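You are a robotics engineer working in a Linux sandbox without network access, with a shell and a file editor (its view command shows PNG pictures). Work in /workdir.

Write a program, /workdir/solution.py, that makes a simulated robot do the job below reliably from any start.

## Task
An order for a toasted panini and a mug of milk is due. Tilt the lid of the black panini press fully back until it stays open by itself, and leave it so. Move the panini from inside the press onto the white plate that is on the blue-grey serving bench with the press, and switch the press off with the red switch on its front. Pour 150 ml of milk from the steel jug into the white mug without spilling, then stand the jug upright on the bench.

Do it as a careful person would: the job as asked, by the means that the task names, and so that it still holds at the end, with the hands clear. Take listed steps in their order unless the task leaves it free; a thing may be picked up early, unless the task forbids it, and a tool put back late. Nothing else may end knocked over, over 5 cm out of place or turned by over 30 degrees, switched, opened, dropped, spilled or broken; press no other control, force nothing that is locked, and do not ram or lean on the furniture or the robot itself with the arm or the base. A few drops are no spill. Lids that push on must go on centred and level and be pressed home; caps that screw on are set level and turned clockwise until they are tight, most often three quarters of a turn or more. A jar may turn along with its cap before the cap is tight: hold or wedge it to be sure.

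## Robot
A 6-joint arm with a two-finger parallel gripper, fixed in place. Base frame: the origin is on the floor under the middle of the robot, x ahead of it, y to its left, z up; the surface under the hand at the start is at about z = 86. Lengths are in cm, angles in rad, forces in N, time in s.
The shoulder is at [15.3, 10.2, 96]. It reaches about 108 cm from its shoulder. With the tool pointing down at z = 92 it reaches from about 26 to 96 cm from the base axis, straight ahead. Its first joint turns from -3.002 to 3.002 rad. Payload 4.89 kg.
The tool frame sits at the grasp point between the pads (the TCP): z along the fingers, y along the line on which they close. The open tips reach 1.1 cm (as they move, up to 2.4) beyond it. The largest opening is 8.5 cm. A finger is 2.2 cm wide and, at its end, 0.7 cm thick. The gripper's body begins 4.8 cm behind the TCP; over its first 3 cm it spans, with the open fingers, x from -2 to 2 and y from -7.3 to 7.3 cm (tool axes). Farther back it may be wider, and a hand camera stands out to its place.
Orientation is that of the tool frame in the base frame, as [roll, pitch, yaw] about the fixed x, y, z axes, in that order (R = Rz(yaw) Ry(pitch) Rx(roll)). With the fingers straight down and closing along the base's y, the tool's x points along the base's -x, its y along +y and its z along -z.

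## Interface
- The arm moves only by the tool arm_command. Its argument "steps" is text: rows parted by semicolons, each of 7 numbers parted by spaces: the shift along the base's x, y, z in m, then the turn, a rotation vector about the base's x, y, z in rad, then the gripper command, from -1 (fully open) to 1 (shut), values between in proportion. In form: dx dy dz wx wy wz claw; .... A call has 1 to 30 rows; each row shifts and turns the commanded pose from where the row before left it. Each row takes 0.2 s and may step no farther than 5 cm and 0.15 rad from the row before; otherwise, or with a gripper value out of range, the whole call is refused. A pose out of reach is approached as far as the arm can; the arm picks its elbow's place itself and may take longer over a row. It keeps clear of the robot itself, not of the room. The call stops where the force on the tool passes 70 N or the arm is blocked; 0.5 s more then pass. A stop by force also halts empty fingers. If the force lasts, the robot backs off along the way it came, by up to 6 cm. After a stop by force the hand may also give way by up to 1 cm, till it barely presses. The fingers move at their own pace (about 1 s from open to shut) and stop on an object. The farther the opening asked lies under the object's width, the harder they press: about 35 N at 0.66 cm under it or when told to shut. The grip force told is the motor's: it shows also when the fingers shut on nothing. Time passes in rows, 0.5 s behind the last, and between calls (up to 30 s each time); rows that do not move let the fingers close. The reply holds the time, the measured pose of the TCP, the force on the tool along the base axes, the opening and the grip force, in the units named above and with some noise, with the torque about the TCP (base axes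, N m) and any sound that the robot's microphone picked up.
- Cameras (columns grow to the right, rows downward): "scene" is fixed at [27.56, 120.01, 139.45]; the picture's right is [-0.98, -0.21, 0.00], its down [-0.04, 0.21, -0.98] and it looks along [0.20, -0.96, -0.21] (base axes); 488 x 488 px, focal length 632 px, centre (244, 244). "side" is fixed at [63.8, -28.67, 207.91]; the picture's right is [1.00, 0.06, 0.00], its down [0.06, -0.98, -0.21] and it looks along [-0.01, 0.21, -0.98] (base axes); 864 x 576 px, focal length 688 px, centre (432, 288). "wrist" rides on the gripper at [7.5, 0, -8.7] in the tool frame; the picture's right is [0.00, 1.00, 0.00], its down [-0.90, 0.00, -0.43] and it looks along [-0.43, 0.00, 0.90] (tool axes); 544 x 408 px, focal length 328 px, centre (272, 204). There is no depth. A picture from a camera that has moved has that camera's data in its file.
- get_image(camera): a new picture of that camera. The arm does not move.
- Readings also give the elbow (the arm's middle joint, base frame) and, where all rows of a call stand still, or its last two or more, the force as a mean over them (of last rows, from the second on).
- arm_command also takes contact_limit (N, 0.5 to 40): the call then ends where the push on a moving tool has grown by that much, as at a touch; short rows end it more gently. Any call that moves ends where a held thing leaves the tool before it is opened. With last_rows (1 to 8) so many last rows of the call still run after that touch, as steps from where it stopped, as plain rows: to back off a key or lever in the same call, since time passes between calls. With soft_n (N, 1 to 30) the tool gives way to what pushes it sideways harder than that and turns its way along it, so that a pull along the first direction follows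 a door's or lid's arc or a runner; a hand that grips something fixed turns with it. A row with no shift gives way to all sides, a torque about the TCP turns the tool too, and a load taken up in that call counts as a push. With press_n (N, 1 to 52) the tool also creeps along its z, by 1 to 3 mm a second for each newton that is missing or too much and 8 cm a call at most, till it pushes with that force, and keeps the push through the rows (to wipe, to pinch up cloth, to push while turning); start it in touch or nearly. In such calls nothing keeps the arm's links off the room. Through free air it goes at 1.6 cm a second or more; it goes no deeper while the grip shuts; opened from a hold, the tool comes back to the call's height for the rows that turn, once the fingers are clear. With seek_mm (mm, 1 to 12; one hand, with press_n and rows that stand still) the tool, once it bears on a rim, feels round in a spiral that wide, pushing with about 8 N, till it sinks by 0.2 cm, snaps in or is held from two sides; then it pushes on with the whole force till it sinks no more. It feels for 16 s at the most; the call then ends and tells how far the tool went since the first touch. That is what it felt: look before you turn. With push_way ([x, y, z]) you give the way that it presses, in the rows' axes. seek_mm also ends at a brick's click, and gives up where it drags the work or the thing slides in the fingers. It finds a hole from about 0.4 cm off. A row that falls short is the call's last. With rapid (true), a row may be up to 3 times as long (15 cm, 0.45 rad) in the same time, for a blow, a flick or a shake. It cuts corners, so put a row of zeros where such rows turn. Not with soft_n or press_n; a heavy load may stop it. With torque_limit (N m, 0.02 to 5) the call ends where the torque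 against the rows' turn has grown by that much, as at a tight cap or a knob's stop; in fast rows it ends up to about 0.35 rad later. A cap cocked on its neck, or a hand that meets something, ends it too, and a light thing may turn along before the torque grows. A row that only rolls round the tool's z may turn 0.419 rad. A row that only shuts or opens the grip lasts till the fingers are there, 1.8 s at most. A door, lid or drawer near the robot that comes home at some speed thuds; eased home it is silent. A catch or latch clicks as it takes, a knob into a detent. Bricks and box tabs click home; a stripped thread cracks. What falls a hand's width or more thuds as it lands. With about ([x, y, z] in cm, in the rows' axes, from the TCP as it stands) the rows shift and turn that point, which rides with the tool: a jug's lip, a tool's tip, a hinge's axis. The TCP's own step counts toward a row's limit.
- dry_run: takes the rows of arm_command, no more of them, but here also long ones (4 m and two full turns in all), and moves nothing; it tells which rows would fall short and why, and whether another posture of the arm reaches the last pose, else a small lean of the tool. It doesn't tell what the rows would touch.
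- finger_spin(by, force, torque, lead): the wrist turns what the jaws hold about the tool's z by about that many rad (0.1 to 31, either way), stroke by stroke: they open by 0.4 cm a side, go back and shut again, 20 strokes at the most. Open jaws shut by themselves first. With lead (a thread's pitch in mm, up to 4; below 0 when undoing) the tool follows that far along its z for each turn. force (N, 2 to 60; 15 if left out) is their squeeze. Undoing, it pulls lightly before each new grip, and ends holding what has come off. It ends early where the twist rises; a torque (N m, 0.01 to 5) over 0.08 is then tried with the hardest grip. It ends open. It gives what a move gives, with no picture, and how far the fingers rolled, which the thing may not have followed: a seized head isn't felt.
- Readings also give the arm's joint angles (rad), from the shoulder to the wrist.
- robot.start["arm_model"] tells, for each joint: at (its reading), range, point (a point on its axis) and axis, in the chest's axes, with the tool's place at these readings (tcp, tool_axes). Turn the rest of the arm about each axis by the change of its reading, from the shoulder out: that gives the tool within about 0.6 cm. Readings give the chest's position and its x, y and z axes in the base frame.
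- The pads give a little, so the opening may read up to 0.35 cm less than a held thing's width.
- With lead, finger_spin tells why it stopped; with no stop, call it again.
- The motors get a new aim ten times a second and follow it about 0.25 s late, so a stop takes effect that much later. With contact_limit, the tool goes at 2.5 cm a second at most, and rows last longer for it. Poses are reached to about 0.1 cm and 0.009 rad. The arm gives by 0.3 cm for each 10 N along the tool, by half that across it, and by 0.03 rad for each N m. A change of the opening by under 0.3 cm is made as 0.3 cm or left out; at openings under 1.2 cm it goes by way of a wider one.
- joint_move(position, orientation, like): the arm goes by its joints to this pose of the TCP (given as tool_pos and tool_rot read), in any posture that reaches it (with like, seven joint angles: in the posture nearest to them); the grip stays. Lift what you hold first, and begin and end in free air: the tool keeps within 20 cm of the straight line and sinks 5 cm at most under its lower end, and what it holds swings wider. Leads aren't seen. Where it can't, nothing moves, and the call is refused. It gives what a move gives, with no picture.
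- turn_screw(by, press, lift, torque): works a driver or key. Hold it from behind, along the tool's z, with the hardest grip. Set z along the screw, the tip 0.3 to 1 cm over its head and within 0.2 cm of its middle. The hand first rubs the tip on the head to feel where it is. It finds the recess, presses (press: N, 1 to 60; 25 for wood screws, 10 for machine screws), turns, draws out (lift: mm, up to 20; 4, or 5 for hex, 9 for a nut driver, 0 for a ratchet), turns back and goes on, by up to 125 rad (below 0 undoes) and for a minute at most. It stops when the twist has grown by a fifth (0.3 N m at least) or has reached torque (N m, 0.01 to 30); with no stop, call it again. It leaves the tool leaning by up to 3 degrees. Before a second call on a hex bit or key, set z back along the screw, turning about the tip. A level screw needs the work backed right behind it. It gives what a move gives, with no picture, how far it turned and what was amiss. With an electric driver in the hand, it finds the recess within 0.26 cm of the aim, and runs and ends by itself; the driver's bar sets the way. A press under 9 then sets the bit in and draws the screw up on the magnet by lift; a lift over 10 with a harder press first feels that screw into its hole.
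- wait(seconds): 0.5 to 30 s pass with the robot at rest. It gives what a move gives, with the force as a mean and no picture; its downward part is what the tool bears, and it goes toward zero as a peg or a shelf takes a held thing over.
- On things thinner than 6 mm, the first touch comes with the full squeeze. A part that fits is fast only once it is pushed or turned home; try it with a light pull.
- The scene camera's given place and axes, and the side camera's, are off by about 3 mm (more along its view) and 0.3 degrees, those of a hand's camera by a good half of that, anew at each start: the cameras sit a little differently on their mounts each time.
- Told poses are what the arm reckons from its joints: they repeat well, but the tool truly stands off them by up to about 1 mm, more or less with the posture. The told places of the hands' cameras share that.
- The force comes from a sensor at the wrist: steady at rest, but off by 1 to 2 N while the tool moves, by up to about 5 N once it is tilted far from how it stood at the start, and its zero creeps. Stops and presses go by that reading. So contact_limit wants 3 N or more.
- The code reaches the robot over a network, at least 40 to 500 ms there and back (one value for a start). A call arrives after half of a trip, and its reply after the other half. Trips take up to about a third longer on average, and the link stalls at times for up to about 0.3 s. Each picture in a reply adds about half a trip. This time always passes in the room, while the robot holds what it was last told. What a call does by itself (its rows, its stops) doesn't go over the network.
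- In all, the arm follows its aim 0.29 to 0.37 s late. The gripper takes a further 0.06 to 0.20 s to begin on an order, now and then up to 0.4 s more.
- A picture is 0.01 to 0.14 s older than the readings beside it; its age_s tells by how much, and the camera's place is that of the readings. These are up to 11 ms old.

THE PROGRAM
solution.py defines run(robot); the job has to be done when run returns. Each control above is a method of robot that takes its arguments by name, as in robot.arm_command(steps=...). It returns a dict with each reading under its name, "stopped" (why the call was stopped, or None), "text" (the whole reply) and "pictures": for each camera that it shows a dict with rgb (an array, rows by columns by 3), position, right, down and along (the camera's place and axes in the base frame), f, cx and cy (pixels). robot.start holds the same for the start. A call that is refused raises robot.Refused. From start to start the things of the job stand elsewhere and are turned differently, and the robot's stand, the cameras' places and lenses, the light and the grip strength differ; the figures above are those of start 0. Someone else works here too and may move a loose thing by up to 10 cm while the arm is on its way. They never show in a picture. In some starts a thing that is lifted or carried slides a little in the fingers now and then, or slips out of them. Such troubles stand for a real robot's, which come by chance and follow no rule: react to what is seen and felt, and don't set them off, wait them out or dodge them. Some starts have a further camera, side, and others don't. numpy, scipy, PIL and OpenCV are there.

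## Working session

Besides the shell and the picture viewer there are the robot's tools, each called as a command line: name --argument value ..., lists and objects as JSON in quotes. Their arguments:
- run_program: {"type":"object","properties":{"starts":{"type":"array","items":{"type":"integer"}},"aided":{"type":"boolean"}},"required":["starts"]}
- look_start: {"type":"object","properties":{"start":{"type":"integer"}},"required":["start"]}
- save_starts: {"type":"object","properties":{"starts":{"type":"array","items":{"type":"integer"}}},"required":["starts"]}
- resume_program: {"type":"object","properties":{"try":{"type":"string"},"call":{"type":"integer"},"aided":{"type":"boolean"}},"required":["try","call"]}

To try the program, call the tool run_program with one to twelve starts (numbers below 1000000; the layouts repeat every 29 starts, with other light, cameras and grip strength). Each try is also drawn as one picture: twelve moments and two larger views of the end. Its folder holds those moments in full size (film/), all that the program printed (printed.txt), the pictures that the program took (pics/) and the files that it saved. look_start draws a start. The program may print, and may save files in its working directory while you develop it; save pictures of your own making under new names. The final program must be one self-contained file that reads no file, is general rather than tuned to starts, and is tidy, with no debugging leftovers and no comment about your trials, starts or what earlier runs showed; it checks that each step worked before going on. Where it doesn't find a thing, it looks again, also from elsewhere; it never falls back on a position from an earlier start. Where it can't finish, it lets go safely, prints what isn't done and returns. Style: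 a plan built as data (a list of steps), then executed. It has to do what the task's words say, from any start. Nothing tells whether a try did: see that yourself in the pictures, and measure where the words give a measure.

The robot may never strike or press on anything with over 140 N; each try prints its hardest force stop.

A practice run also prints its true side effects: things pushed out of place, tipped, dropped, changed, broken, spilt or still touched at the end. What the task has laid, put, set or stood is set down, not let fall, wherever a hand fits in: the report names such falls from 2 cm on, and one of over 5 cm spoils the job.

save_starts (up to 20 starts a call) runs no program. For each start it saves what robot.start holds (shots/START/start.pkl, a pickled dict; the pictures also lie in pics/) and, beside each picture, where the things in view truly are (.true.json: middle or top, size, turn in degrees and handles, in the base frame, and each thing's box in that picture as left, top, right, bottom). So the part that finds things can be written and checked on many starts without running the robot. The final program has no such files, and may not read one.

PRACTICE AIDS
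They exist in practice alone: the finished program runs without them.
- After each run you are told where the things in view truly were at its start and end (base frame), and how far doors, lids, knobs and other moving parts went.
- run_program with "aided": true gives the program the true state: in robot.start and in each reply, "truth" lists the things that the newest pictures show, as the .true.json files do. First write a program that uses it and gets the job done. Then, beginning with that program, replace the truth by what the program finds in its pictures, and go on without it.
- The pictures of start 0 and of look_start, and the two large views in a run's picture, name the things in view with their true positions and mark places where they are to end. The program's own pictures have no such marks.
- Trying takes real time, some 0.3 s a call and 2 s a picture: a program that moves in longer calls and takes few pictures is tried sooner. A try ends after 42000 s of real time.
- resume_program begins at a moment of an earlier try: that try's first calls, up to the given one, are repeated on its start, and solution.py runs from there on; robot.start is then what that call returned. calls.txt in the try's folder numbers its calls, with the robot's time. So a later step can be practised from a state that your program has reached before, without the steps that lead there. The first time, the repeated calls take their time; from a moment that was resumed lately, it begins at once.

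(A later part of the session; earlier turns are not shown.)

```bash
cd /workdir && ls && cat build.sh && wc -l src/*.py && cat src/e_job.py
```

```text
__pycache__
build.sh
dev
final_v1.py
final_v2.py
mont.py
pics
runs
shots
showlog.py
solution.py
src
start0
summ.py
tools.py
view
#!/bin/sh
cd /workdir; cat src/a_head.py src/b_arm.py src/c_milk.py src/d_vision.py src/e_job.py "$@" > solution.py; python3 -m py_compile solution.py && wc -l solution.py
  135 src/a_head.py
  193 src/b_arm.py
   43 src/c_milk.py
  404 src/d_vision.py
  761 src/e_job.py
 1536 total
# ---------------------------------------------------------------- the job

def ring_of_balls(radius, height, size, count=12):
    return [[*(radius * heading(angle))[:2], height, size] for angle in np.arange(count) * 2 * np.pi / count]


# Balls that cover the things that are carried, each in its own frame.
LOADS = {
    None: np.zeros((0, 4)),
    'panini': np.array([[x, y, PANINI_HEIGHT / 2, PANINI_HEIGHT / 2]
                        for x in np.linspace(-11.6, 11.6, 9) for y in (-1.4, 1.4)]),
    'jug': np.array(ring_of_balls(3.8, 0.5, 0.5) + ring_of_balls(3.4, 4.0, 0.7) + ring_of_balls(3.0, 8.0, 0.6)
                    + [[-5.5, 0, 3.8, 0.9], [-7.2, 0, 5.5, 0.9], [-7.3, 0, 8.0, 0.9], [-5.5, 0, 9.0, 0.9]]),
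}

# The tool in the jug's frame: the fingers straddle the body and the rim wedges
# between their links, so that the jug cannot swing.
JUG_GRIP = Pose(JUG_HELD_AT * UP, axes([np.sin(20 * DEG), 0, -np.cos(20 * DEG)], [1, 0, 0]))

# Camera places (x, y, height over the bench) for looking over the bench.
SURVEYS = (((47, -26, 47), (47, -1, 47), (47, 24, 47)),
           ((36, 36, 40), (56, 36, 40), (56, 12, 40), (36, 12, 40),
            (36, -12, 40), (56, -12, 40), (56, -36, 40), (36, -36, 40)))
# Shifts of the viewpoint when a thing does not show where it was.
AROUND = ((0, 0), (9, 0), (0, 9), (-9, 0), (0, -9))


def panini_grip(lean):
    """The tool in the panini's frame, leaned about its length; the lower finger stays just off the ground."""
    middle = Pose(PANINI_HEIGHT / 2 * UP, turn(x=lean))
    return middle @ Pose((0.45 + 3.4 * abs(np.sin(lean))) * UP, axes(-UP, [1, 0, 0]))


def turning_over(panini, roll, twist):
    """Tool poses that stand the panini on its -x end, twist it half round, and lay it back on the plate.

    It pivots between the fingertips, while its far end rests on the plate's rim and then on the bench."""
    rests = (([-PLATE_RADIUS, 0, 0.2], 1.65), ([-PANINI_LENGTH / 2, 0, 0.2 - PLATE_HEIGHT], 1.0))

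    def tool(rise, spin):
        tips = max((rest + turn(y=-rise) @ [PANINI_LENGTH / 2 - 5.1 - rest[0], 0, over] for rest, over in rests),
                   key=lambda point: point[2]) - 0.15 * np.sin(rise) * UP
        slant = np.interp(rise, [0, np.pi / 2], [50 * DEG, 0])
        return panini @ Pose(tips, turn(y=slant) @ axes(-UP, heading(roll + spin))) @ Pose([0, 0, -1.6])

    rises = np.linspace(0, np.pi / 2, 31)
    return ([tool(rise, 0) for rise in rises] + [tool(rises[-1], spin) for spin in np.linspace(0, twist, 25)]
            + [tool(rise, twist) for rise in rises[::-1]])


def carries(start, goal):
    """(cost, poses) of the ways on which the jug might be carried, cheapest first.

    A jug that hangs askew is righted at once or, as a second choice, along the way."""
    along = (goal.pos - start.pos) * [1, 1, 0]
    sideways = np.cross(UP, along) / max(np.linalg.norm(along), 1e-6)
    short = wrapped(goal.yaw - start.yaw)
    askew = standing(0, 0, start.yaw).step_to(start)[1] @ turn(z=start.yaw)
    options = product((2.0, 4.5, 7.0, 12.5), (0, 7, -7, 14, -14), (short, short - np.copysign(2 * np.pi, short)),
                      (0, 1) if np.linalg.norm(askew) > 3 * DEG else (0,))

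    def cost(option):
        height, bulge, spin, late = option
        return 1.5 * height + abs(bulge) / 4 + max(0.0, -bulge * sideways[0]) / 2 + 2 * abs(spin) + 4 * late

    for option in sorted(options, key=cost):
        height, bulge, spin, late = option
        count = int(max(np.hypot(np.linalg.norm(along), 2.4 * bulge) / 1.6, abs(spin) / 0.07)) + 4
        shares = np.linspace(0, 1, count + 1)
        way = []
        for share in shares - np.sin(2 * np.pi * shares) / (4 * np.pi):
            x, y, _ = start.pos + share * along + bulge * np.sin(np.pi * share) * sideways
            tilt = late * (1 - share) * askew
            base = standing(x, y, start.yaw + share * spin, height + JUG_RADIUS * np.sin(np.linalg.norm(tilt)))
            way.append(base @ Pose(rot=turn(*tilt)))
        yield cost(option), line(start, way[0], 1.2) + way[1:] + line(way[-1], goal, 1.2)


class Job:
    """What is known of the scene, and the steps that change it."""

    def __init__(self, robot):
        self.robot = robot
        self.arm = Arm(robot)
        self.mount = Pose(CAMERA_PLACE, CAMERA_AXES)
        self.things = {}
        self.lid_up = False
        self.held = None
        self.grasp = Pose()
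        self.cheese = None  # the side of the panini on which its cheese showed in the press
        self.upside_down = False
        self.switch_force = 14.0
        self.edge = self.sides = None  # how far the bench is known to reach: its least x, and its range of y
        self.pour = None
        self.first_seat = self.seat = None  # where the jug showed in the hand when it was taken, and last
        self.seat_width = None
        self.spare = None  # how much milk is to stay in the jug
        self.in_mug, self.gauged, self.poured_in_full = 0.0, True, False

    # -- getting about

    def blocks(self, without=()):
        """Obstacles on the bench."""
        known = {name: pose for name, pose in self.things.items() if name != self.held and name not in without}
        found = []
        if 'press' in known:
            press = known['press']
            lid = block(press, (3.5, 0), 5, 15, 0, 38) if self.lid_up else block(press, (-15, 0), 15.5, 15, 0, 16)
            found += [block(press, (-11.7, 0), 13.2, 15, 0, 7), lid]
            if 'utensils' not in without:
                found += [block(press, (-10, 0), 35, 80, 0, 3.3)]
        if 'plate' in known:
            found += [block(known['plate'], (0, 0), 0, 0, PLATE_RADIUS, PLATE_HEIGHT)]
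        if 'panini' in known:
            top = known['panini'].pos[2] - BENCH + PANINI_HEIGHT
            found += [block(known['panini'], (0, 0), PANINI_LENGTH / 2 - 2, PANINI_WIDTH / 2 - 2, 2, top)]
        if 'mug' in known:
            found += [block(known['mug'], (0, 0), 0, 0, MUG_RADIUS, MUG_HEIGHT),
                      block(known['mug'], (MUG_HANDLE - 2.7, 0), 2, 0, 0.8, MUG_HEIGHT - 1)]
        if 'jug' in known:
            found += [block(known['jug'], (0, 0), 0, 0, JUG_RADIUS, JUG_HEIGHT),
                      block(known['jug'], (2.8 - JUG_HANDLE, 0), 2, 0, 0.8, JUG_HEIGHT - 1)]
        return found

    def load(self):
        return placed(self.grasp, LOADS[self.held])

    def holding_at(self, pose):
        """The tool pose that puts the held thing at a pose."""
        return pose @ self.grasp.inverse()

    def travel(self, goal):
        pace = (2.5, 0.09) if self.held else (4.5, 0.135)
        way = self.arm.route(goal, self.blocks(), self.load(), *pace)
        if way is None:
            raise Trouble('there is no free way to %s' % np.round(goal.pos))
        self.arm.follow(way)

    def hand_is_empty(self):
        return self.arm.squeeze < 0.9 or self.arm.width < FULL_OPENING / 2

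    def check_held(self):
        if self.hand_is_empty():
            raise Trouble('the %s slipped from the fingers' % self.held)

    def release(self):
        """Let go of what is held where it is, and draw the hand up."""
        pose = self.arm.pose @ self.grasp
        height = support_height(pose, self.things) if self.held == 'panini' else 0.0
        self.things[self.held] = standing(*pose.pos[:2], pose.yaw, height)
        self.held, self.grasp, self.pour = None, Pose(), None
        self.arm.grip(FULL_OPENING)
        self.arm.move(self.arm.pose.raised(2), step=0.7)
        self.arm.move(within_reach(self.arm.pose.raised(7)), step=2.5)

    # -- looking

    def look(self):
        picture = self.robot.get_image(camera='wrist')['pictures']['wrist']
        return View(picture, self.arm.pose, self.mount, self.arm.width, self.held, self.grasp)

    def look_from(self, poses):
        """A view from the first of these poses that the arm can take, or None."""
        for pose in poses:
            if path_clearance([pose], self.blocks(), self.load()) > 1.5:
                self.travel(pose)
                return self.look()
        return None

    def look_down(self, x, y, height):
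        return self.look_from([camera_pose(np.array([x, y, BENCH + height]), [x, y, BENCH])])

    def align_camera(self):
        """Correct the camera's place on the hand by where the open fingers show against the bench."""
        views = [self.look_down(33.0, y, 36) for y in (-12, 0, 12)]
        offsets = [offset for offset in map(finger_offset, filter(None, views)) if offset is not None]
        if offsets:
            self.mount = self.mount.shifted(-np.median(offsets, axis=0))

    def viewpoints(self, name, place):
        """Tool poses, best first, from which a thing at this place shows well."""
        if name == 'press':
            return [camera_pose(place + [-back, 0, height], place + [-22, 0, 6])
                    for back, height in ((38, 42), (42, 40), (46, 38))]
        if name == 'panini':
            yaw = self.things['panini'].yaw
            return [camera_pose(place + 6 * heading(yaw + flip) + [-back, 0, 29], place, -heading(yaw + flip))
                    for back in (0, 5, 10, 15) for flip in self.by_ease(yaw, place)]
        if self.held:
            rot = turn(z=(self.arm.pose @ self.grasp).yaw)
            offsets = [[-11, 0, 13.5]] if self.held == 'jug' else [[0, 8, 13], [0, -8, 13]]
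            poses = [self.holding_at(Pose(place + rot @ offset, rot)) for offset in offsets]
            return sorted(poses, key=self.arm.pose.distance)
        height = 40 if name == 'plate' else 30
        return [camera_pose(place + [back, 0, height], place + [1.5, 0, 6]) for back in (0, 4, -4)]

    def by_ease(self, yaw, place):
        """The two ways round (0, pi) of a hand along this yaw, the less twisted first."""
        inward = np.arctan2(-place[1], ARM_ROOT[0] - place[0])
        return sorted((0.0, np.pi), key=lambda flip: abs(wrapped(yaw + flip - inward - 0.2)))

    def spot(self, name, view, reach):
        """Look for a thing in one view, within reach of its last place; keeps and returns what is found."""
        found = FINDERS[name]([view], self.things[name], reach, self.things)
        if found is not None:
            self.things[name] = found
        return found

    def locate(self, name):
        """Find a thing anew from close by: where it was, else around there, else anywhere."""
        missed = 0
        for _ in range(12):
            if name not in self.things:
                seek = self.seek_panini if name == 'panini' else self.survey
                seek()
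            last = self.things[name]
            view = self.look_from(self.viewpoints(name, last.pos + [*AROUND[missed], 0]))
            found = view and self.spot(name, view, 14.0)
            if found and (self.held or not missed) and found.distance(last) < 1.5:
                return found
            missed = 0 if found else missed + 1
            if missed == len(AROUND):
                if self.held:
                    break
                del self.things[name]
                missed = 0
        raise Trouble('the %s was not found' % name)

    def survey(self):
        """Look over the bench until the press, the plate, the mug and the jug are known."""
        if self.arm.pose.pos[2] < BENCH + 30:
            self.arm.move(self.arm.pose.raised(min(15.0, BENCH + 30 - self.arm.pose.pos[2])))
        self.arm.opening = 0.0
        for places, far_end in zip(SURVEYS, (standing(105, -5), standing(95, -15))):
            if self.arm.pose.pos[1] > 0:
                places = places[::-1]
            views = list(filter(None, [self.look_down(*place) for place in places]))
            for name in ('plate', 'mug', 'jug'):
                if name not in self.things:
                    self.note(name, FINDERS[name](views, standing(45, 0), 55.0, self.things))
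            if 'press' not in self.things:
                view = self.look_from(self.viewpoints('press', far_end.pos))
                self.note('press', view and find_press([view], far_end, 20.0, self.things))
            missing = [name for name in ('press', 'plate', 'mug', 'jug') if name not in self.things]
            if not missing:
                self.arm.opening = FULL_OPENING
                return
        raise Trouble('not found: ' + ', '.join(missing))

    def find_things(self):
        self.survey()
        # The bench reaches at least as far as the feet of the things that stand on it.
        xs, ys, _ = np.transpose([self.things[name].pos for name in ('plate', 'mug', 'jug')])
        self.edge, self.sides = min(xs - [PLATE_FOOT, MUG_RADIUS, JUG_RADIUS]), (min(ys), max(ys))

    def note(self, name, pose):
        if pose is not None:
            self.things[name] = pose

    # -- the lid

    def at_bar(self, angle, pitch):
        """Tool pose with the lid's bar between the fingers, the hand pitched down by `pitch`."""
        press = self.things['press']
        along = np.clip(press.inverse()(ARM_ROOT)[1], -4, 4)
        place = HINGE + [-BAR_REACH * np.cos(angle), along, BAR_REACH * np.sin(angle)]
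        return press @ Pose(place, axes([np.cos(pitch), 0, -np.sin(pitch)], [0, -1, 0]))

    def lid_arc(self):
        """Tool poses that lead the bar up and over, flattening the hand as its reach runs out."""
        poses, pitch = [], 45 * DEG
        for degrees in [*range(17, 60, 3), *np.arange(60, 100.1, 1.25)]:
            pitch = min(pitch, np.interp(degrees, [60, 78, 88, 100], [45, 40, 35, 22]) * DEG)
            while pitch > 10 * DEG and reachable(self.at_bar(degrees * DEG, pitch)) is None:
                pitch -= DEG
            if pitch <= 10 * DEG:
                break
            poses.append(self.at_bar(degrees * DEG, pitch))
        return poses

    def open_lid(self):
        self.arm.opening = 0.0
        self.locate('press')
        start, arc = self.at_bar(BAR_SHUT, 45 * DEG), self.lid_arc()
        self.arm.opening = 4.6
        self.travel(start @ Pose([0, 0, -9]))
        self.arm.move(start @ Pose([0, 0, -4.5]))
        if self.arm.feel(start, 8):
            self.arm.move(start @ Pose([0, 0, -9]))
            raise Trouble("the fingers did not get round the lid's bar")
        # The bar rides loosely between the fingers; a firm grip would drag the press.
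        self.arm.grip(2 * BAR_RADIUS + 0.7)
        if self.arm.send(self.arm.steps_through(arc)):
            reached = int(np.argmin([np.linalg.norm(pose.pos - self.arm.pose.pos) for pose in arc]))
            self.arm.follow(arc[reached::-1] + [start, start @ Pose([0, 0, -9])])
< truncated lines 321-462 >
...locate('plate')
            self.take_panini()
        self.put_panini()

    def panini_is_served(self):
        """Whether the panini lies on the middle of the plate, and has not rolled over in a fall."""
        panini, view = self.locate('panini'), self.look()
        if panini.distance(self.spot('plate', view, 14.0) or self.locate('plate')) > 3.5:
            return False
        self.upside_down = bool(cheese_side(view, panini) * self.cheese < 0)
        return not self.upside_down

    # -- the switch

    def see_switch(self):
        """The rocker's pose, and whether the lamp beside it is lit."""
        press = self.things['press']
        for back, side in ((14, 0), (19, 0), (14, -5), (14, 5)):
            view = self.look_from([camera_pose(press(LAMP + [-back, side, 24]), press(LAMP + [-1, side, 0]))])
            rocker, lit = find_switch(view, press) if view else (None, False)
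            if rocker:
                return rocker, lit
        raise Trouble('the switch was not found')

    def switch_off(self):
        rocker, lit = self.see_switch()
        if not lit:
            return
        rot = axes([np.sin(22 * DEG), 0, -np.cos(22 * DEG)], [-1, 0, 0])
        tip = rot @ [-1.1, 0, 2.4]
        before, pressed = (rocker @ Pose([x, 0, 0.6] - tip, rot) for x in (-2.0, 0.9))
        self.arm.opening = 0.0
        self.travel(before.raised(12))
        self.arm.move(before.raised(2), step=3)
        self.arm.move(before, step=1)
        self.arm.feel(pressed, self.switch_force, step=0.15)
        self.switch_force = min(1.45 * self.switch_force, 40.0)
        self.arm.move(before, step=1)
        self.arm.move(before.raised(12), step=3)
        self.arm.opening = FULL_OPENING

    def press_is_off(self):
        return not self.see_switch()[1]

    # -- the jug

    def measure(self, vessel, least, most):
        """Millilitres in the standing jug or mug, from slanted looks at its inner wall."""
        pose = self.locate(vessel)
        mouth = pose.pos + INSIDE[vessel][0, -1] * UP
        poses = [camera_pose(mouth - 8.5 * heading(way) + 13.6 * UP, mouth - 1.5 * UP, heading(way))
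                 for way in np.arctan2(pose.pos[1], pose.pos[0]) + np.array([-145, -55, 35, 125]) * DEG]
        views = [self.look_from([pose]) for pose in poses]
        amount = milk_in(vessel, [view for view in views if view], pose, least, most)
        if amount is None:
            raise Trouble('the level in the %s could not be seen' % vessel)
        return amount

    def take_jug(self):
        jug = self.things['jug']
        # The body is round, so the hand may sit a little askew where its last joint needs that.
        for skew in (0, 4, -4, 8, -8, 12, -12):
            offset = Pose(rot=turn(z=skew * DEG)) @ JUG_GRIP
            if path_clearance([(jug @ offset).raised(h) for h in (8, 4, 0)], self.blocks(['jug'])) > 0.3:
                break
        else:
            raise Trouble('the jug stands where the hand cannot take it')
        self.arm.opening = FULL_OPENING
        self.travel((jug @ offset).raised(8))
        seen = self.spot('jug', self.look(), 3.0)
        if seen is None or seen.distance(jug) > 0.8:
            raise Trouble('the jug has moved')
        jug = self.things['jug'] = Pose(seen.pos, jug.rot)
        grip = jug @ offset
        self.arm.move(grip.raised(6), step=2)
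        touched = self.arm.feel(grip.raised(1), 3, step=0.5) or self.arm.feel(grip.raised(-0.7), 3, step=0.25)
        settled = touched and self.arm.pose.pos[2] < grip.pos[2] + 0.15
        if not settled or seated_jug(self.look(), self.arm.pose.inverse() @ jug) is None:
            self.arm.move(grip.raised(8), step=2)
            raise Trouble('the fingers did not settle round the jug')
        self.arm.grip(0.0)
        self.arm.wait(0.5)
        self.held, self.grasp = 'jug', self.arm.pose.inverse() @ jug
        self.first_seat = self.seat = None if self.hand_is_empty() else seated_jug(self.look(), self.grasp)
        self.seat_width = self.arm.width
        if self.seat is None:
            self.release()
            raise Trouble('the jug does not sit in the hand as it should')
        self.arm.move(self.arm.pose.raised(2.2), step=0.6)

    def jug_has_slid(self, view):
        """Whether the jug has shifted in the fingers; if so, the grasp is corrected."""
        self.check_held()
        seat = loose_jug(view, self.first_seat)
        if seat is None:
            return True
        # The jug tapers, so a true slide along it also shows in the opening.
        slack = 0.35 if abs(self.arm.width - self.seat_width) > 0.05 else 0.7
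        shift = self.seat.inverse()(seat(JUG_LIP)) - JUG_LIP
        if abs(shift[0]) < 0.22 and np.linalg.norm(shift) < slack:
            return False
        self.grasp = seat @ self.seat.inverse() @ self.grasp
        self.seat, self.seat_width = seat, self.arm.width
        return True

    def plan_carry(self, goal, budget=np.inf):
        """Cost and tool poses of the best free way for the jug to a pose."""
        start, blocks, load = self.arm.pose @ self.grasp, self.blocks(), self.load()
        ends = [path_clearance([self.holding_at(pose)], blocks, load) for pose in (start, goal)]
        wanted = min(2.0, *ends) - 0.4
        for cost, way in carries(start, goal):
            if cost >= budget:
                break
            poses = [self.holding_at(pose) for pose in way]
            if path_clearance(poses[::2] + poses[-1:], blocks, load) >= wanted > -np.inf:
                return cost, poses
        return np.inf, None

    def edge_cost(self, place):
        """What it costs to have the jug nearer to the bench's edge than its own width."""
        return 3 * max(0.0, self.edge + 2 * JUG_RADIUS - place.pos[0])

    def plan_pour(self, ready, last):
        """The best way to pour up to the tilt `last`, and the tool poses that lead to its start."""
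        mug, blocks, load = self.things['mug'], self.blocks(), self.load()
        toward = np.arctan2(*(mug.pos - (self.arm.pose @ self.grasp).pos)[1::-1])
        best = (np.inf, None)
        for aside, lift in product(sorted(np.arange(-180, 180, 5) * DEG, key=abs), (2.0, 4.5, 7.0)):
            pour = Pour(mug, toward + aside, lift, ready)
            handle = abs(wrapped(pour.direction + np.pi - mug.yaw))
            cost = 1.5 * lift + 2 * abs(aside) + self.edge_cost(pour.jug_at(0)) + 20 * max(0.0, 1.2 - handle)
            if cost >= best[0]:
                continue
            poses = [self.holding_at(pour.jug_at(tilt)) for tilt in np.linspace(0, last, 16)]
            if path_clearance(poses, blocks, load) < 0.4:
                continue
            cost += 4 * max(0.0, 2.5 - path_clearance(poses, self.blocks(['mug']), load))
            more, way = self.plan_carry(pour.jug_at(0), best[0] - cost)
            if cost + more < best[0]:
                best = (cost + more, (pour, way))
        if best[1] is None:
            raise Trouble('there is no free way to pour into the mug')
        return best[1]

    def mug_is_in_place(self):
        """With the jug beside or over the mug, see that both are where they should be."""
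        view, mug = self.look(), self.things['mug']
        if self.jug_has_slid(view):
            raise Trouble('the jug has slid in the fingers')
        seen = self.spot('mug', view, 3.0)
        return seen is not None and seen.distance(mug) < 0.8

    def tilt_jug(self, goal, rate):
        """Tilt the jug along the planned pour, by `rate` for each row, as far as the arm can follow."""
        rot = (self.arm.pose @ self.grasp).rot
        now = np.arctan2(rot[:, 2] @ heading(self.pour.direction), rot[2, 2])
        tilts = np.linspace(now, goal, int(abs(goal - now) / rate) + 2)[1:]
        ways = [[self.holding_at(self.pour.jug_at(tilt).raised(lift)) for tilt in tilts]
                for lift in ((0,) if goal > now else (0, 1, 2, 4, 6, 8))]
        ways = [list(takewhile(lambda pose: reachable(pose) is not None, way)) for way in ways]
        # On the way back after a slide, the hand may need more height to clear the mug.
        self.arm.follow(max(ways, key=lambda way: min(0.2, path_clearance(way, self.blocks(), self.load()))), step=1.2)

    def bring_jug_over_mug(self, ready, last):
        """Bring the lip over the mug with no milk running yet, following the mug if that has been moved."""
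        for _ in range(4):
            pour, way = self.plan_pour(ready, last)
            self.arm.follow(way)
            if self.mug_is_in_place():
                self.pour = pour._replace(mug=self.things['mug'])
                self.tilt_jug(ready, 2.5 * DEG)
                if self.mug_is_in_place():
                    return
                self.right_jug()
            self.locate('mug')
        raise Trouble('the mug did not stay where it was seen')

    def right_jug(self):
        """Tilt the jug back from a pour until it is upright."""
        if self.jug_has_slid(self.look()):
            self.poured_in_full = False
        if (self.arm.pose @ self.grasp).rot[2, 2] < np.cos(self.pour.ready + 2 * DEG):
            self.tilt_jug(self.pour.ready, 1.5 * DEG)
            if self.jug_has_slid(self.look()):
                self.poured_in_full = False
        self.tilt_jug(0.0, 3 * DEG)
        self.pour = None

    def places_for_jug(self):
        """Free places on the bench from which the jug could be taken again, the handiest first."""
        now, blocks = self.arm.pose @ self.grasp, self.blocks()
        xs, ys = self.edge + JUG_RADIUS + np.arange(0, 29, 2.2), now.pos[1] + np.arange(-44, 45, 4)
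        places = [standing(x, y, now.yaw + spin) for x, y in product(xs, ys) if self.sides[0] <= y <= self.sides[1]
                  for spin in np.arange(-150, 181, 30) * DEG]
        places.sort(key=lambda place: (place.distance(now) + 6 * abs(wrapped(place.yaw - now.yaw))
                                       + self.edge_cost(place)))
        for place in places:
            if clearance(placed(place, LOADS['jug']), blocks) > 3.0:
                if path_clearance([(place @ JUG_GRIP).raised(h) for h in (8, 0)], blocks) > 1.0:
                    yield place

    def way_to_stand_jug(self):
        """A place that the hand can get the jug to, at worst the one it came from, and the way there."""
        blocks = self.blocks(['utensils'])
        places = (place for place in self.places_for_jug()
                  if path_clearance([self.holding_at(place.raised(h)) for h in (8, 0)], blocks) > 0.2)
        for place in chain(islice(places, 20), [self.things['jug']]):
            way = self.plan_carry(place.raised(2.2))[1]
            if way is not None:
                return place, way
        raise Trouble('there is no free place for the jug')

    def stand_jug(self):
        if self.held != 'jug':
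            return
        if self.pour:
            self.right_jug()
        self.jug_has_slid(self.look())
        place, way = self.way_to_stand_jug()
        self.arm.follow(way)
        if self.jug_has_slid(self.look()):
            self.arm.move(self.holding_at(place.raised(2)), step=1, swing_step=0.04)
        for depth in (0.8, 1.6):
            if self.arm.feel(self.holding_at(place.raised(-depth)), 4, step=0.25):
                break
        self.release()

    def jug_stands(self):
        return self.held is None and self.locate('jug') is not None

    def pour_milk(self):
        """Tilt the jug until it keeps only the milk that is to spare."""
        if self.milk_is_poured():
            return
        if self.spare is None:
            self.spare = self.measure('jug', MILK_ML - 20, 330.0) - MILK_ML
        self.locate('mug')
        self.locate('jug')
        brink = tilt_that_leaves(self.spare + MILK_ML - self.in_mug) - 10 * DEG
        ready, last = min(brink, 48 * DEG), tilt_that_leaves(self.spare)
        self.take_jug()
        self.bring_jug_over_mug(ready, last + 2 * DEG)
        self.gauged = False
        if brink > ready + 3 * DEG:
            self.tilt_jug(brink, 2 * DEG)
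        self.tilt_jug(last, DEG)
        self.arm.wait(3)
        self.poured_in_full = True
        self.stand_jug()

    def milk_is_poured(self):
        self.stand_jug()
        if not self.gauged:
            self.in_mug, self.gauged = self.measure('mug', self.in_mug - 5, MILK_ML + 40), True
            if self.poured_in_full:
                # The jug held less than it seemed to.
                self.spare -= np.clip(MILK_ML - self.in_mug, 0.0, 5.0)
            self.poured_in_full = False
        return self.in_mug > MILK_ML - MILK_SHORTFALL

    # -- ending and starting over

    def recover(self):
        """After trouble, draw back from what has slipped, and stand the jug down to take it anew."""
        if self.held:
            self.arm.wait(1.5)
            if self.hand_is_empty():
                self.release()
            self.stand_jug()

    def let_go(self):
        """Lower whatever is still held until it rests, and let go of it."""
        if self.held:
            if self.pour:
                self.right_jug()
            height = (self.arm.pose @ self.grasp).pos[2] - BENCH
            self.arm.feel(self.arm.pose.raised(-height - 1), 4, step=0.5)
            self.release()
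        self.withdraw()

    def withdraw(self):
        self.travel(camera_pose(np.array([46.0, 0.0, BENCH + 45]), [46.0, 0.0, BENCH]))


Step = namedtuple('Step', 'what act check tries')

PLAN = [
    Step('align the camera', Job.align_camera, None, 2),
    Step('find the things on the bench', Job.find_things, None, 2),
    Step('tilt the lid fully back', Job.open_lid, Job.lid_is_open, 3),
    Step('move the panini onto the plate', Job.serve_panini, Job.panini_is_served, 9),
    Step('switch the press off', Job.switch_off, Job.press_is_off, 4),
    Step('pour the milk into the mug', Job.pour_milk, Job.milk_is_poured, 14),
    Step('stand the jug on the bench', Job.stand_jug, Job.jug_stands, 2),
    Step('take the hand clear', Job.withdraw, None, 2),
]


def succeeds(job, what, *actions):
    """Run the actions in turn; tells whether they all ran without trouble and no check failed."""
    try:
        return all(action(job) in (None, True) for action in actions if action)
    except (Trouble, job.robot.Refused) as trouble:
        print('%s: %s' % (what, trouble))
        return False


def attempt(job, step):
    """Do a step until its check passes; tells whether it did."""
    for _ in range(step.tries):
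        if succeeds(job, step.what, step.act, step.check):
            return True
        succeeds(job, 'recover', Job.recover)
    return False


def run(robot):
    job = Job(robot)
    for index, step in enumerate(PLAN):
        if not attempt(job, step):
            succeeds(job, 'let go', Job.let_go)
            print('NOT DONE: ' + '; '.join(later.what for later in PLAN[index:]))
            return
        print('done: ' + step.what)
    print('The mug holds about %.0f ml.' % job.in_mug)
```

```bash
cd /workdir && cat src/a_head.py src/b_arm.py && cat dev/hook.py dev/back.py
```

```text
"""Serve a toasted panini and a mug of milk.

Lengths are in cm and angles in rad. Places are in the robot's base frame unless
a comment names another one. Everything is located with the wrist camera.
"""
from collections import namedtuple
from itertools import chain, islice, product, takewhile

import cv2
import numpy as np
from scipy.ndimage import gaussian_filter1d
from scipy.spatial.transform import Rotation

MILK_ML = 150.0
MILK_SHORTFALL = 8.0  # a pour that is short by more than this is topped up

BENCH = 86.0
UP = np.array([0.0, 0.0, 1.0])
DEG = np.pi / 180

# The gripper, and the wrist camera in the tool frame (axes: right, down, along).
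FULL_OPENING = 8.5
CAMERA_PLACE = np.array([7.5, 0.0, -8.72])
CAMERA_AXES = np.array([[0.0, -0.9026, -0.4304], [1.0, 0.0, 0.0], [0.0, -0.4304, 0.9026]])

# The press in its own frame: origin on the bench under the hinge, x to its back.
HINGE = np.array([0.0, 0.0, 7.1])
BAR_REACH, BAR_RADIUS = 30.1, 1.1
BAR_SHUT = 14.2 * DEG
GRILL_MIDDLE = np.array([-15.3, 0.0, 5.8])
SWITCH = np.array([-25.4, -11.0, 2.7])
LAMP = np.array([-24.85, -8.5, 2.7])

PANINI_LENGTH, PANINI_WIDTH, PANINI_HEIGHT = 26.8, 6.3, 3.7
PLATE_RADIUS, PLATE_FOOT, PLATE_HEIGHT = 10.0, 7.0, 2.0

# The mug in its own frame: origin under its axis, x to its handle.
MUG_RADIUS, MUG_BORE, MUG_HEIGHT, MUG_HANDLE = 3.9, 3.5, 9.5, 7.7

# The jug in its own frame: origin under its axis, x to its spout.
JUG_RADIUS, JUG_HEIGHT, JUG_HANDLE = 4.3, 11.0, 8.15
JUG_LIP = np.array([4.3, 0.0, JUG_HEIGHT])
JUG_HELD_AT = 7.0


class Trouble(Exception):
    """A step did not go as it should."""


def best_of(choices, least):
    """The best of some (choice, score) pairs if it scores more than `least`, else None."""
    choice, score = max(choices, key=lambda item: item[1], default=(None, -np.inf))
    return choice if score > least else None


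# ---------------------------------------------------------------- geometry

def unit(vector):
    vector = np.asarray(vector, float)
    return vector / np.linalg.norm(vector)


def turn(x=0.0, y=0.0, z=0.0):
    """Rotation matrix of a rotation vector."""
    return Rotation.from_rotvec([x, y, z]).as_matrix()


def wrapped(angle):
    return (angle + np.pi) % (2 * np.pi) - np.pi


def heading(yaw):
    return np.array([np.cos(yaw), np.sin(yaw), 0.0])


def axes(z, x):
    """Rotation matrix with the given z axis and an x axis as near to x as can be."""
    z = unit(z)
    x = unit(np.asarray(x, float) - z * np.dot(x, z))
    return np.column_stack([x, np.cross(z, x), z])


class Pose:
    """A rigid placement; `a @ b` chains two, and calling one moves points."""

    def __init__(self, pos=(0.0, 0.0, 0.0), rot=np.eye(3)):
        self.pos, self.rot = np.array(pos, float), np.array(rot, float)

    def __call__(self, points):
        return np.asarray(points, float) @ self.rot.T + self.pos

    def __matmul__(self, other):
        return Pose(self(other.pos), self.rot @ other.rot)

    def inverse(self):
        return Pose(-self.pos @ self.rot, self.rot.T)

    def shifted(self, shift):
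        return Pose(self.pos + shift, self.rot)

    def raised(self, height):
        return self.shifted(height * UP)

    def step_to(self, other):
        """Shift and rotation vector that lead to the other pose."""
        return other.pos - self.pos, Rotation.from_matrix(other.rot @ self.rot.T).as_rotvec()

    def distance(self, other):
        """Distance along the bench."""
        return float(np.hypot(*(other.pos - self.pos)[:2]))

    @property
    def yaw(self):
        return float(np.arctan2(self.rot[1, 0], self.rot[0, 0]))


def standing(x, y, yaw=0.0, height=0.0):
    return Pose([x, y, BENCH + height], turn(z=yaw))


def line(start, end, step=4.0, swing=0.12):
    """Poses along the straight way from start (left out) to end."""
    shift, rotvec = start.step_to(end)
    count = int(max(1, np.ceil(np.linalg.norm(shift) / step), np.ceil(np.linalg.norm(rotvec) / swing)))
    return [Pose(start.pos + shift * k, turn(*(rotvec * k)) @ start.rot)
            for k in np.arange(1, count + 1) / count]


def camera_pose(place, target, down=(1.0, 0.0, 0.0)):
    """Tool pose that puts the wrist camera at a place, looking at a target."""
    frame = axes(np.subtract(target, place), down)
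    rot = np.column_stack([-frame[:, 1], frame[:, 0], frame[:, 2]]) @ CAMERA_AXES.T
    return Pose(place - rot @ CAMERA_PLACE, rot)


# ---------------------------------------------------------------- the arm

ARM_ROOT = np.array([6.0, 0.0, 96.0])
UPPER_ARM, FOREARM, WRIST_LINK, HAND = 42.5, 39.2, 10.0, 24.2
UPPER_ARM_OFFSET, FOREARM_OFFSET, WRIST_OFFSET = 13.8, 0.7, 13.4
TOOL_AT_ZERO = np.array([[-1.0, 0.0, 0.0], [0.0, 0.0, 1.0], [0.0, 1.0, 0.0]])
JOINT_LOW = np.array([-2.9, -1.55, 0.25, -1.05, 0.3, -3.0])
JOINT_HIGH = np.array([2.9, 1.85, 2.76, 4.65, 2.84, 3.0])

# Balls (x, y, z, radius) that cover the hand and its camera, in the tool frame.
HAND_BALLS = np.array(
    [[0, 0, -20, 4.2], [0, 0, -16, 4.2], [0, 0, -12, 4.2], [0, 0, -8, 3.4], [4, 0, -11, 2], [7.8, 0, -10, 2.4]]
    + [[0, side * y, z, r] for side in (-1, 1) for y, z, r in ((5, -6, 2.3), (5.2, -3, 1.7), (4.6, 0, 1.2))])


def joints_for(pose):
    """Joint angles that put the tool at a pose, or None where there are none."""
    wrist = pose.pos - HAND * pose.rot[:, 2] - ARM_ROOT
    radius = np.hypot(wrist[0], wrist[1])
    if radius < WRIST_OFFSET + 2:
        return None
    pan = np.arctan2(wrist[1], wrist[0]) - np.arcsin(WRIST_OFFSET / radius)
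    rot = turn(z=-pan) @ pose.rot
    bend = np.arccos(np.clip(rot[1, 2], -1, 1))
    lean = np.arctan2(-rot[0, 2], -rot[2, 2])
    out = np.sqrt(radius ** 2 - WRIST_OFFSET ** 2) - WRIST_LINK * np.cos(lean)
    up = wrist[2] + WRIST_LINK * np.sin(lean)
    cosine = (out ** 2 + up ** 2 - UPPER_ARM ** 2 - FOREARM ** 2) / (2 * UPPER_ARM * FOREARM)
    if abs(cosine) > 1:
        return None
    elbow = np.arccos(cosine)
    lift = np.arctan2(out, up) - np.arctan2(FOREARM * np.sin(elbow), UPPER_ARM + FOREARM * cosine)
    roll = turn(x=bend) @ turn(y=-lean) @ rot @ TOOL_AT_ZERO.T
    return np.array([pan, lift, elbow, lift + elbow - lean, bend, np.arctan2(roll[0, 2], roll[0, 0])])


def reachable(pose):
    """Joint angles for a pose if they all lie well inside their ranges, else None."""
    joints = joints_for(pose)
    inside = joints is not None and np.all(joints > JOINT_LOW) and np.all(joints < JOINT_HIGH)
    return joints if inside else None


def within_reach(pose):
    """The pose, with the tool leaned outward just as far as the arm needs to reach it."""
    outward = np.cross(unit((pose.pos - ARM_ROOT) * [1, 1, 0]), UP)
    for lean in np.arange(0, 25, 3) * DEG:
        leaned = Pose(pose.pos, turn(*(lean * outward)) @ pose.rot)
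        joints = joints_for(leaned)
        if joints is not None and joints[2] > JOINT_LOW[2] + 0.1:
            return leaned
    return pose


def arm_at(joints):
    """Tool pose at these joint angles, and balls that cover the arm's links."""
    pan, lift, elbow, flex, bend, roll = joints
    lean = lift + elbow - flex
    side = np.array([0.0, 1.0, 0.0])
    middle = UPPER_ARM * np.array([np.sin(lift), 0, np.cos(lift)])
    end = middle + FOREARM * np.array([np.sin(lift + elbow), 0, np.cos(lift + elbow)])
    wrist = end + WRIST_OFFSET * side + WRIST_LINK * np.array([np.cos(lean), 0, -np.sin(lean)])
    balls = [[*(middle * k + UPPER_ARM_OFFSET * side), 7.0 if k in (0, 1) else 5.5] for k in np.linspace(0, 1, 9)]
    balls += [[*(middle + (end - middle) * k + FOREARM_OFFSET * side), 4.5] for k in np.linspace(0, 1, 9)]
    balls += [[*(end + k * side), 5.5] for k in (FOREARM_OFFSET, WRIST_OFFSET / 2, WRIST_OFFSET)]
    balls = np.array(balls + [[*wrist, 5.5]])
    root = Pose(ARM_ROOT, turn(z=pan))
    rot = turn(y=lean) @ turn(x=-bend) @ turn(y=roll) @ TOOL_AT_ZERO
    return root @ Pose(wrist + HAND * rot[:, 2], rot), placed(root, balls)


def placed(pose, balls):
    return np.column_stack([pose(balls[:, :3]), balls[:, 3]])


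def block(pose, middle, half_x, half_y, rounding, height):
    """An upright obstacle with a rounded rectangle for its outline."""
    return [*pose([*middle, 0.0])[:2], pose.yaw, half_x, half_y, rounding, BENCH + height]


def clearance(balls, blocks):
    """Least gap between any of the balls and any of the blocks."""
    if not len(balls) or not len(blocks):
        return np.inf
    x, y, yaw, half_x, half_y, rounding, top = np.array(blocks).T
    dx, dy = balls[:, 0, None] - x, balls[:, 1, None] - y
    out_x = np.abs(dx * np.cos(yaw) + dy * np.sin(yaw)) - half_x
    out_y = np.abs(dy * np.cos(yaw) - dx * np.sin(yaw)) - half_y
    beside = np.hypot(out_x.clip(0), out_y.clip(0)) + np.maximum(out_x, out_y).clip(None, 0) - rounding
    above = balls[:, 2, None] - top
    gap = np.hypot(beside.clip(0), above.clip(0)) + np.maximum(beside, above).clip(None, 0)
    return float(np.min(gap - balls[:, 3, None]))


def path_clearance(poses, blocks, load=np.zeros((0, 4))):
    """Least gap of the arm, the hand and its load on a path; -inf if the arm can't follow it."""
    least, before = np.inf, None
    for pose in poses:
        joints = reachable(pose)
        if joints is None or (before is not None and np.max(np.abs(joints - before)) > 1.0):
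            return -np.inf
        links = arm_at(joints)[1]
        balls = np.vstack([links, placed(pose, HAND_BALLS), placed(pose, load)])
        least = min(least, clearance(balls, blocks), np.min(links[:, 2] - links[:, 3]) - BENCH)
        before = joints
    return least


def swing(start, end, step, swing_step):
    """Poses from start (left out) to end with every joint moving evenly."""
    first, last = joints_for(start), joints_for(end)
    if first is None or last is None:
        return line(start, end, step, swing_step)
    poses = [arm_at(first + (last - first) * k)[0] for k in np.linspace(0, 1, 21)]
    steps = np.array([[np.linalg.norm(part) for part in a.step_to(b)] for a, b in zip(poses, poses[1:])])
    count = int(max(1, np.ceil(20 * np.max(steps / [step, swing_step]))))
    return [arm_at(first + (last - first) * k)[0] for k in np.arange(1, count + 1) / count]


class Arm:
    """Moves the arm and the fingers, and keeps the latest readings."""

    def __init__(self, robot):
        self.robot = robot
        self.reading = robot.start
        self.opening = FULL_OPENING

    @property
    def pose(self):
        return Pose(self.reading['tool_pos'], Rotation.from_euler('xyz', self.reading['tool_rot']).as_matrix())

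    @property
    def width(self):
        return self.reading['width']

    @property
    def squeeze(self):
        return self.reading['grip_force']

    def send(self, steps, **limits):
        """Run (shift, rotation vector) steps; returns why they were stopped, or None."""
        claw = np.clip(1 - 2 * self.opening / FULL_OPENING, -1, 1)
        rows = [' '.join('%.5f' % value for value in (*shift / 100, *rotvec, claw)) for shift, rotvec in steps]
        for first in range(0, len(rows), 30):
            self.reading = self.robot.arm_command(steps='; '.join(rows[first:first + 30]), **limits)
            if self.reading['stopped']:
                return self.reading['stopped']
        return None

    def steps_through(self, poses, step=4.8, swing_step=0.145):
        dense = [self.pose]
        for pose in poses:
            dense += line(dense[-1], pose, step, swing_step)
        return [a.step_to(b) for a, b in zip(dense, dense[1:])]

    def follow(self, poses, step=4.8, swing_step=0.145):
        """Go through the poses, expecting to meet nothing."""
        stopped = self.send(self.steps_through(poses, step, swing_step))
        if stopped:
            raise Trouble('a move was stopped: ' + stopped)

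    def move(self, pose, step=4.0, swing_step=0.12):
        self.follow([pose], step, swing_step)

    def feel(self, pose, force, step=0.3):
        """Go slowly towards a pose; tells whether something was touched on the way."""
        return bool(self.send(self.steps_through([pose], step), contact_limit=force))

    def grip(self, opening):
        self.opening = opening
        self.send([(np.zeros(3), np.zeros(3))])

    def wait(self, seconds):
        self.reading = self.robot.wait(seconds=seconds)

    def route(self, goal, blocks, load=np.zeros((0, 4)), step=4.5, swing_step=0.135):
        """The lowest way to a pose that keeps well clear of the blocks, else the roomiest free one, else None."""
        start, ways = self.pose, []
        ends = [path_clearance([pose], blocks, load) for pose in (start, goal)]
        ends += [clearance(placed(start, np.vstack([HAND_BALLS, load])), blocks)]
        wanted = min([3.0] + [gap - 0.3 for gap in ends if np.isfinite(gap)])
        for height in BENCH + np.array([0, 18, 24, 30, 38, 46]):
            first, last = (within_reach(pose.raised(height - pose.pos[2])) if height > pose.pos[2] else pose
                           for pose in (start, goal))
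            poses = [] if first is start else line(start, first, step, swing_step)
            poses += swing(first, last, step, swing_step)
            poses += [] if last is goal else line(last, goal, step, swing_step)
            ways.append((poses, path_clearance(poses, blocks, load)))
            if ways[-1][1] >= wanted:
                return poses
        return best_of(ways, min(1.0, wanted - 0.5))



# ======== development only
import pickle, sys, time
TRUTH={}; LOG=[]
def true_pose(name,T=None):
    T=TRUTH if T is None else T
    t=T.get({'press':'panini press lid','plate':'side plate','mug':'mug','jug':'steel milk jug','panini':'cheese panini'}[name])
    if t is None: return None
    if name=='press': return standing(*t['pivot'][:2])
    yaw=t['yaw']*DEG; c=np.array(t['centre'],float)
    if name=='plate': return standing(*c[:2])
    if name=='panini': return Pose(c-1.85*UP,turn(z=yaw+np.pi/2))
    c=c-1.9*heading(yaw)
    return standing(*c[:2],yaw+(np.pi if name=='jug' else 0))
class Spy:
    def __init__(s,r): s._r=r; s.start=r.start; s.Refused=r.Refused; s._see(r.start); s.clock=0
    def _see(s,rep):
        for t in rep.get('truth') or []: TRUTH[t['name']]=t
    def __getattr__(s,n):
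        f=getattr(s._r,n)
        def g(**k):
            rep=f(**k); s._see(rep); s.clock=rep.get('clock',s.clock)
            if rep.get('heard'): print('   heard',rep['heard'],s.clock)
            if rep.get('stopped') and 'contact_limit' not in k: print('   stop',s.clock,rep['stopped'][:100],rep['tool_pos'],rep['force'])
            if 'short' in rep.get('text','') and n=='arm_command': print('   SHORT',s.clock,rep['text'][:300])
            return rep
        return g
_look=Job.look
def look(self):
    f=sys._getframe(1); names=[]
    while f and f.f_code.co_name not in ('attempt','run','succeeds','<genexpr>'):
        n=f.f_code.co_name
        if n=='locate': n+=':'+f.f_locals['name']
        if n=='measure': n+=':'+f.f_locals['vessel']
        if n not in('look_from','<listcomp>','g','_meas'): names.append(n)
        f=f.f_back
    pic=self.robot.get_image(camera='wrist')['pictures']['wrist']
    keep={k:TRUTH[k] for k in ('panini press lid','side plate','mug','steel milk jug','cheese panini','panini press switch') if k in TRUTH}
    LOG.append(dict(tag='<'.join(names),P=pic,p=self.arm.pose.pos,R=self.arm.pose.rot,width=self.arm.width,held=self.held,grasp=(self.grasp.pos,self.grasp.rot),truth=keep,clock=self.robot.clock,
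                    things={k:(v.pos,v.rot) for k,v in self.things.items()},squeeze=self.arm.squeeze,mount=self.mount.pos))
    with open('log.pkl','ab') as o: pickle.dump(LOG.pop(),o)
    return View(pic,self.arm.pose,self.mount,self.arm.width,self.held,self.grasp)
Job.look=look
def _trace(cls,name,show=lambda self,r:''):
    f=getattr(cls,name)
    def g(self,*a,**k):
        r=f(self,*a,**k); print('  ',name,self.robot.clock,show(self,r)); return r
    setattr(cls,name,g)
_trace(Job,'squeeze_gently',lambda s,r:(s.arm.width,s.arm.squeeze))
_wp=Job.way_to_panini
def _way(self):
    r=_wp(self)
    if r[1]: print('lean',round(r[1]/DEG),r[0].pos.round(1))
    return r
Job.way_to_panini=_way
_m=Job.measure
def _meas(self,v,a,b):
    r=_m(self,v,a,b); print('   measure',v,round(r,1),self.robot.clock); return r
Job.measure=_meas
_sl=Job.jug_has_slid
def _slid(self,view,**k):
    old=self.seat; r=_sl(self,view,**k)
    if r:
        d=old.inverse()@self.seat; print('   slid',self.robot.clock,self.arm.width,(d([0,0,7])-[0,0,7]).round(2),(Rotation.from_matrix(d.rot).as_rotvec()/DEG).round(0),'tilt',round(np.arccos(min(1,(self.arm.pose@self.grasp).rot[2,2]))/DEG),'true',TRUTH.get('steel milk jug',{}).get('tilt'))
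    return r
Job.jug_has_slid=_slid
_tj=Job.tilt_jug
def _tilt(self,goal,rate):
    _tj(self,goal,rate)
    if rate==DEG: print('   poured to',round(goal/DEG,1),self.robot.clock,self.arm.width,self.arm.squeeze)
Job.tilt_jug=_tilt
_la=lies_at
def lies_at(view,p):
    print('   lies',round(fit([view],[edge(PANINI_OUTLINE,0.8,0.12,'warmth')],p,flat(0,0.5),flat(0,0.25),0.4,halvings=0)[1],2)); return _la(view,p)
_run=run
def run(robot):
    import builtins
    _p=builtins.print; out=[]
    globals()['print']=lambda *a: out.append(' '.join(str(x).strip() for x in a))
    try: _run(Spy(robot))
    finally: _p(' | '.join(o for o in out if not o.startswith('done')), '| DONE',sum(o.startswith('done') for o in out))

def setup(job):
    job.lid_up=True; job.cheese=1; job.things.update(press=standing(108.3,-7),plate=standing(47.2,-22.8),mug=standing(36.3,7.3,42*DEG),jug=standing(37,27.4,232*DEG),panini=standing(101,-7.4,90*DEG,5.8))
_f=Arm.feel
def feel(self,pose,force,step=.3):
    r=_f(self,pose,force,step); print('feel',r,pose.pos.round(1),self.reading['tool_pos'],self.reading['force']); return r
Arm.feel=feel
_d=Job.draw_panini_in
def dr(self):
    r=_d(self); print('drawn',r); return r
Job.draw_panini_in=dr
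_mv=Arm.move
def mv(self,*a,**k):
    _mv(self,*a,**k)
    if sys._getframe(1).f_code.co_name=='draw_panini_in': self.robot.get_image(camera='wrist'); print(TRUTH['cheese panini']['centre'],TRUTH['cheese panini']['yaw'],TRUTH['panini press lid']['now'])
Arm.move=mv
PLAN=[Step('setup',setup,None,1),PLAN[3]._replace(tries=3)]
```

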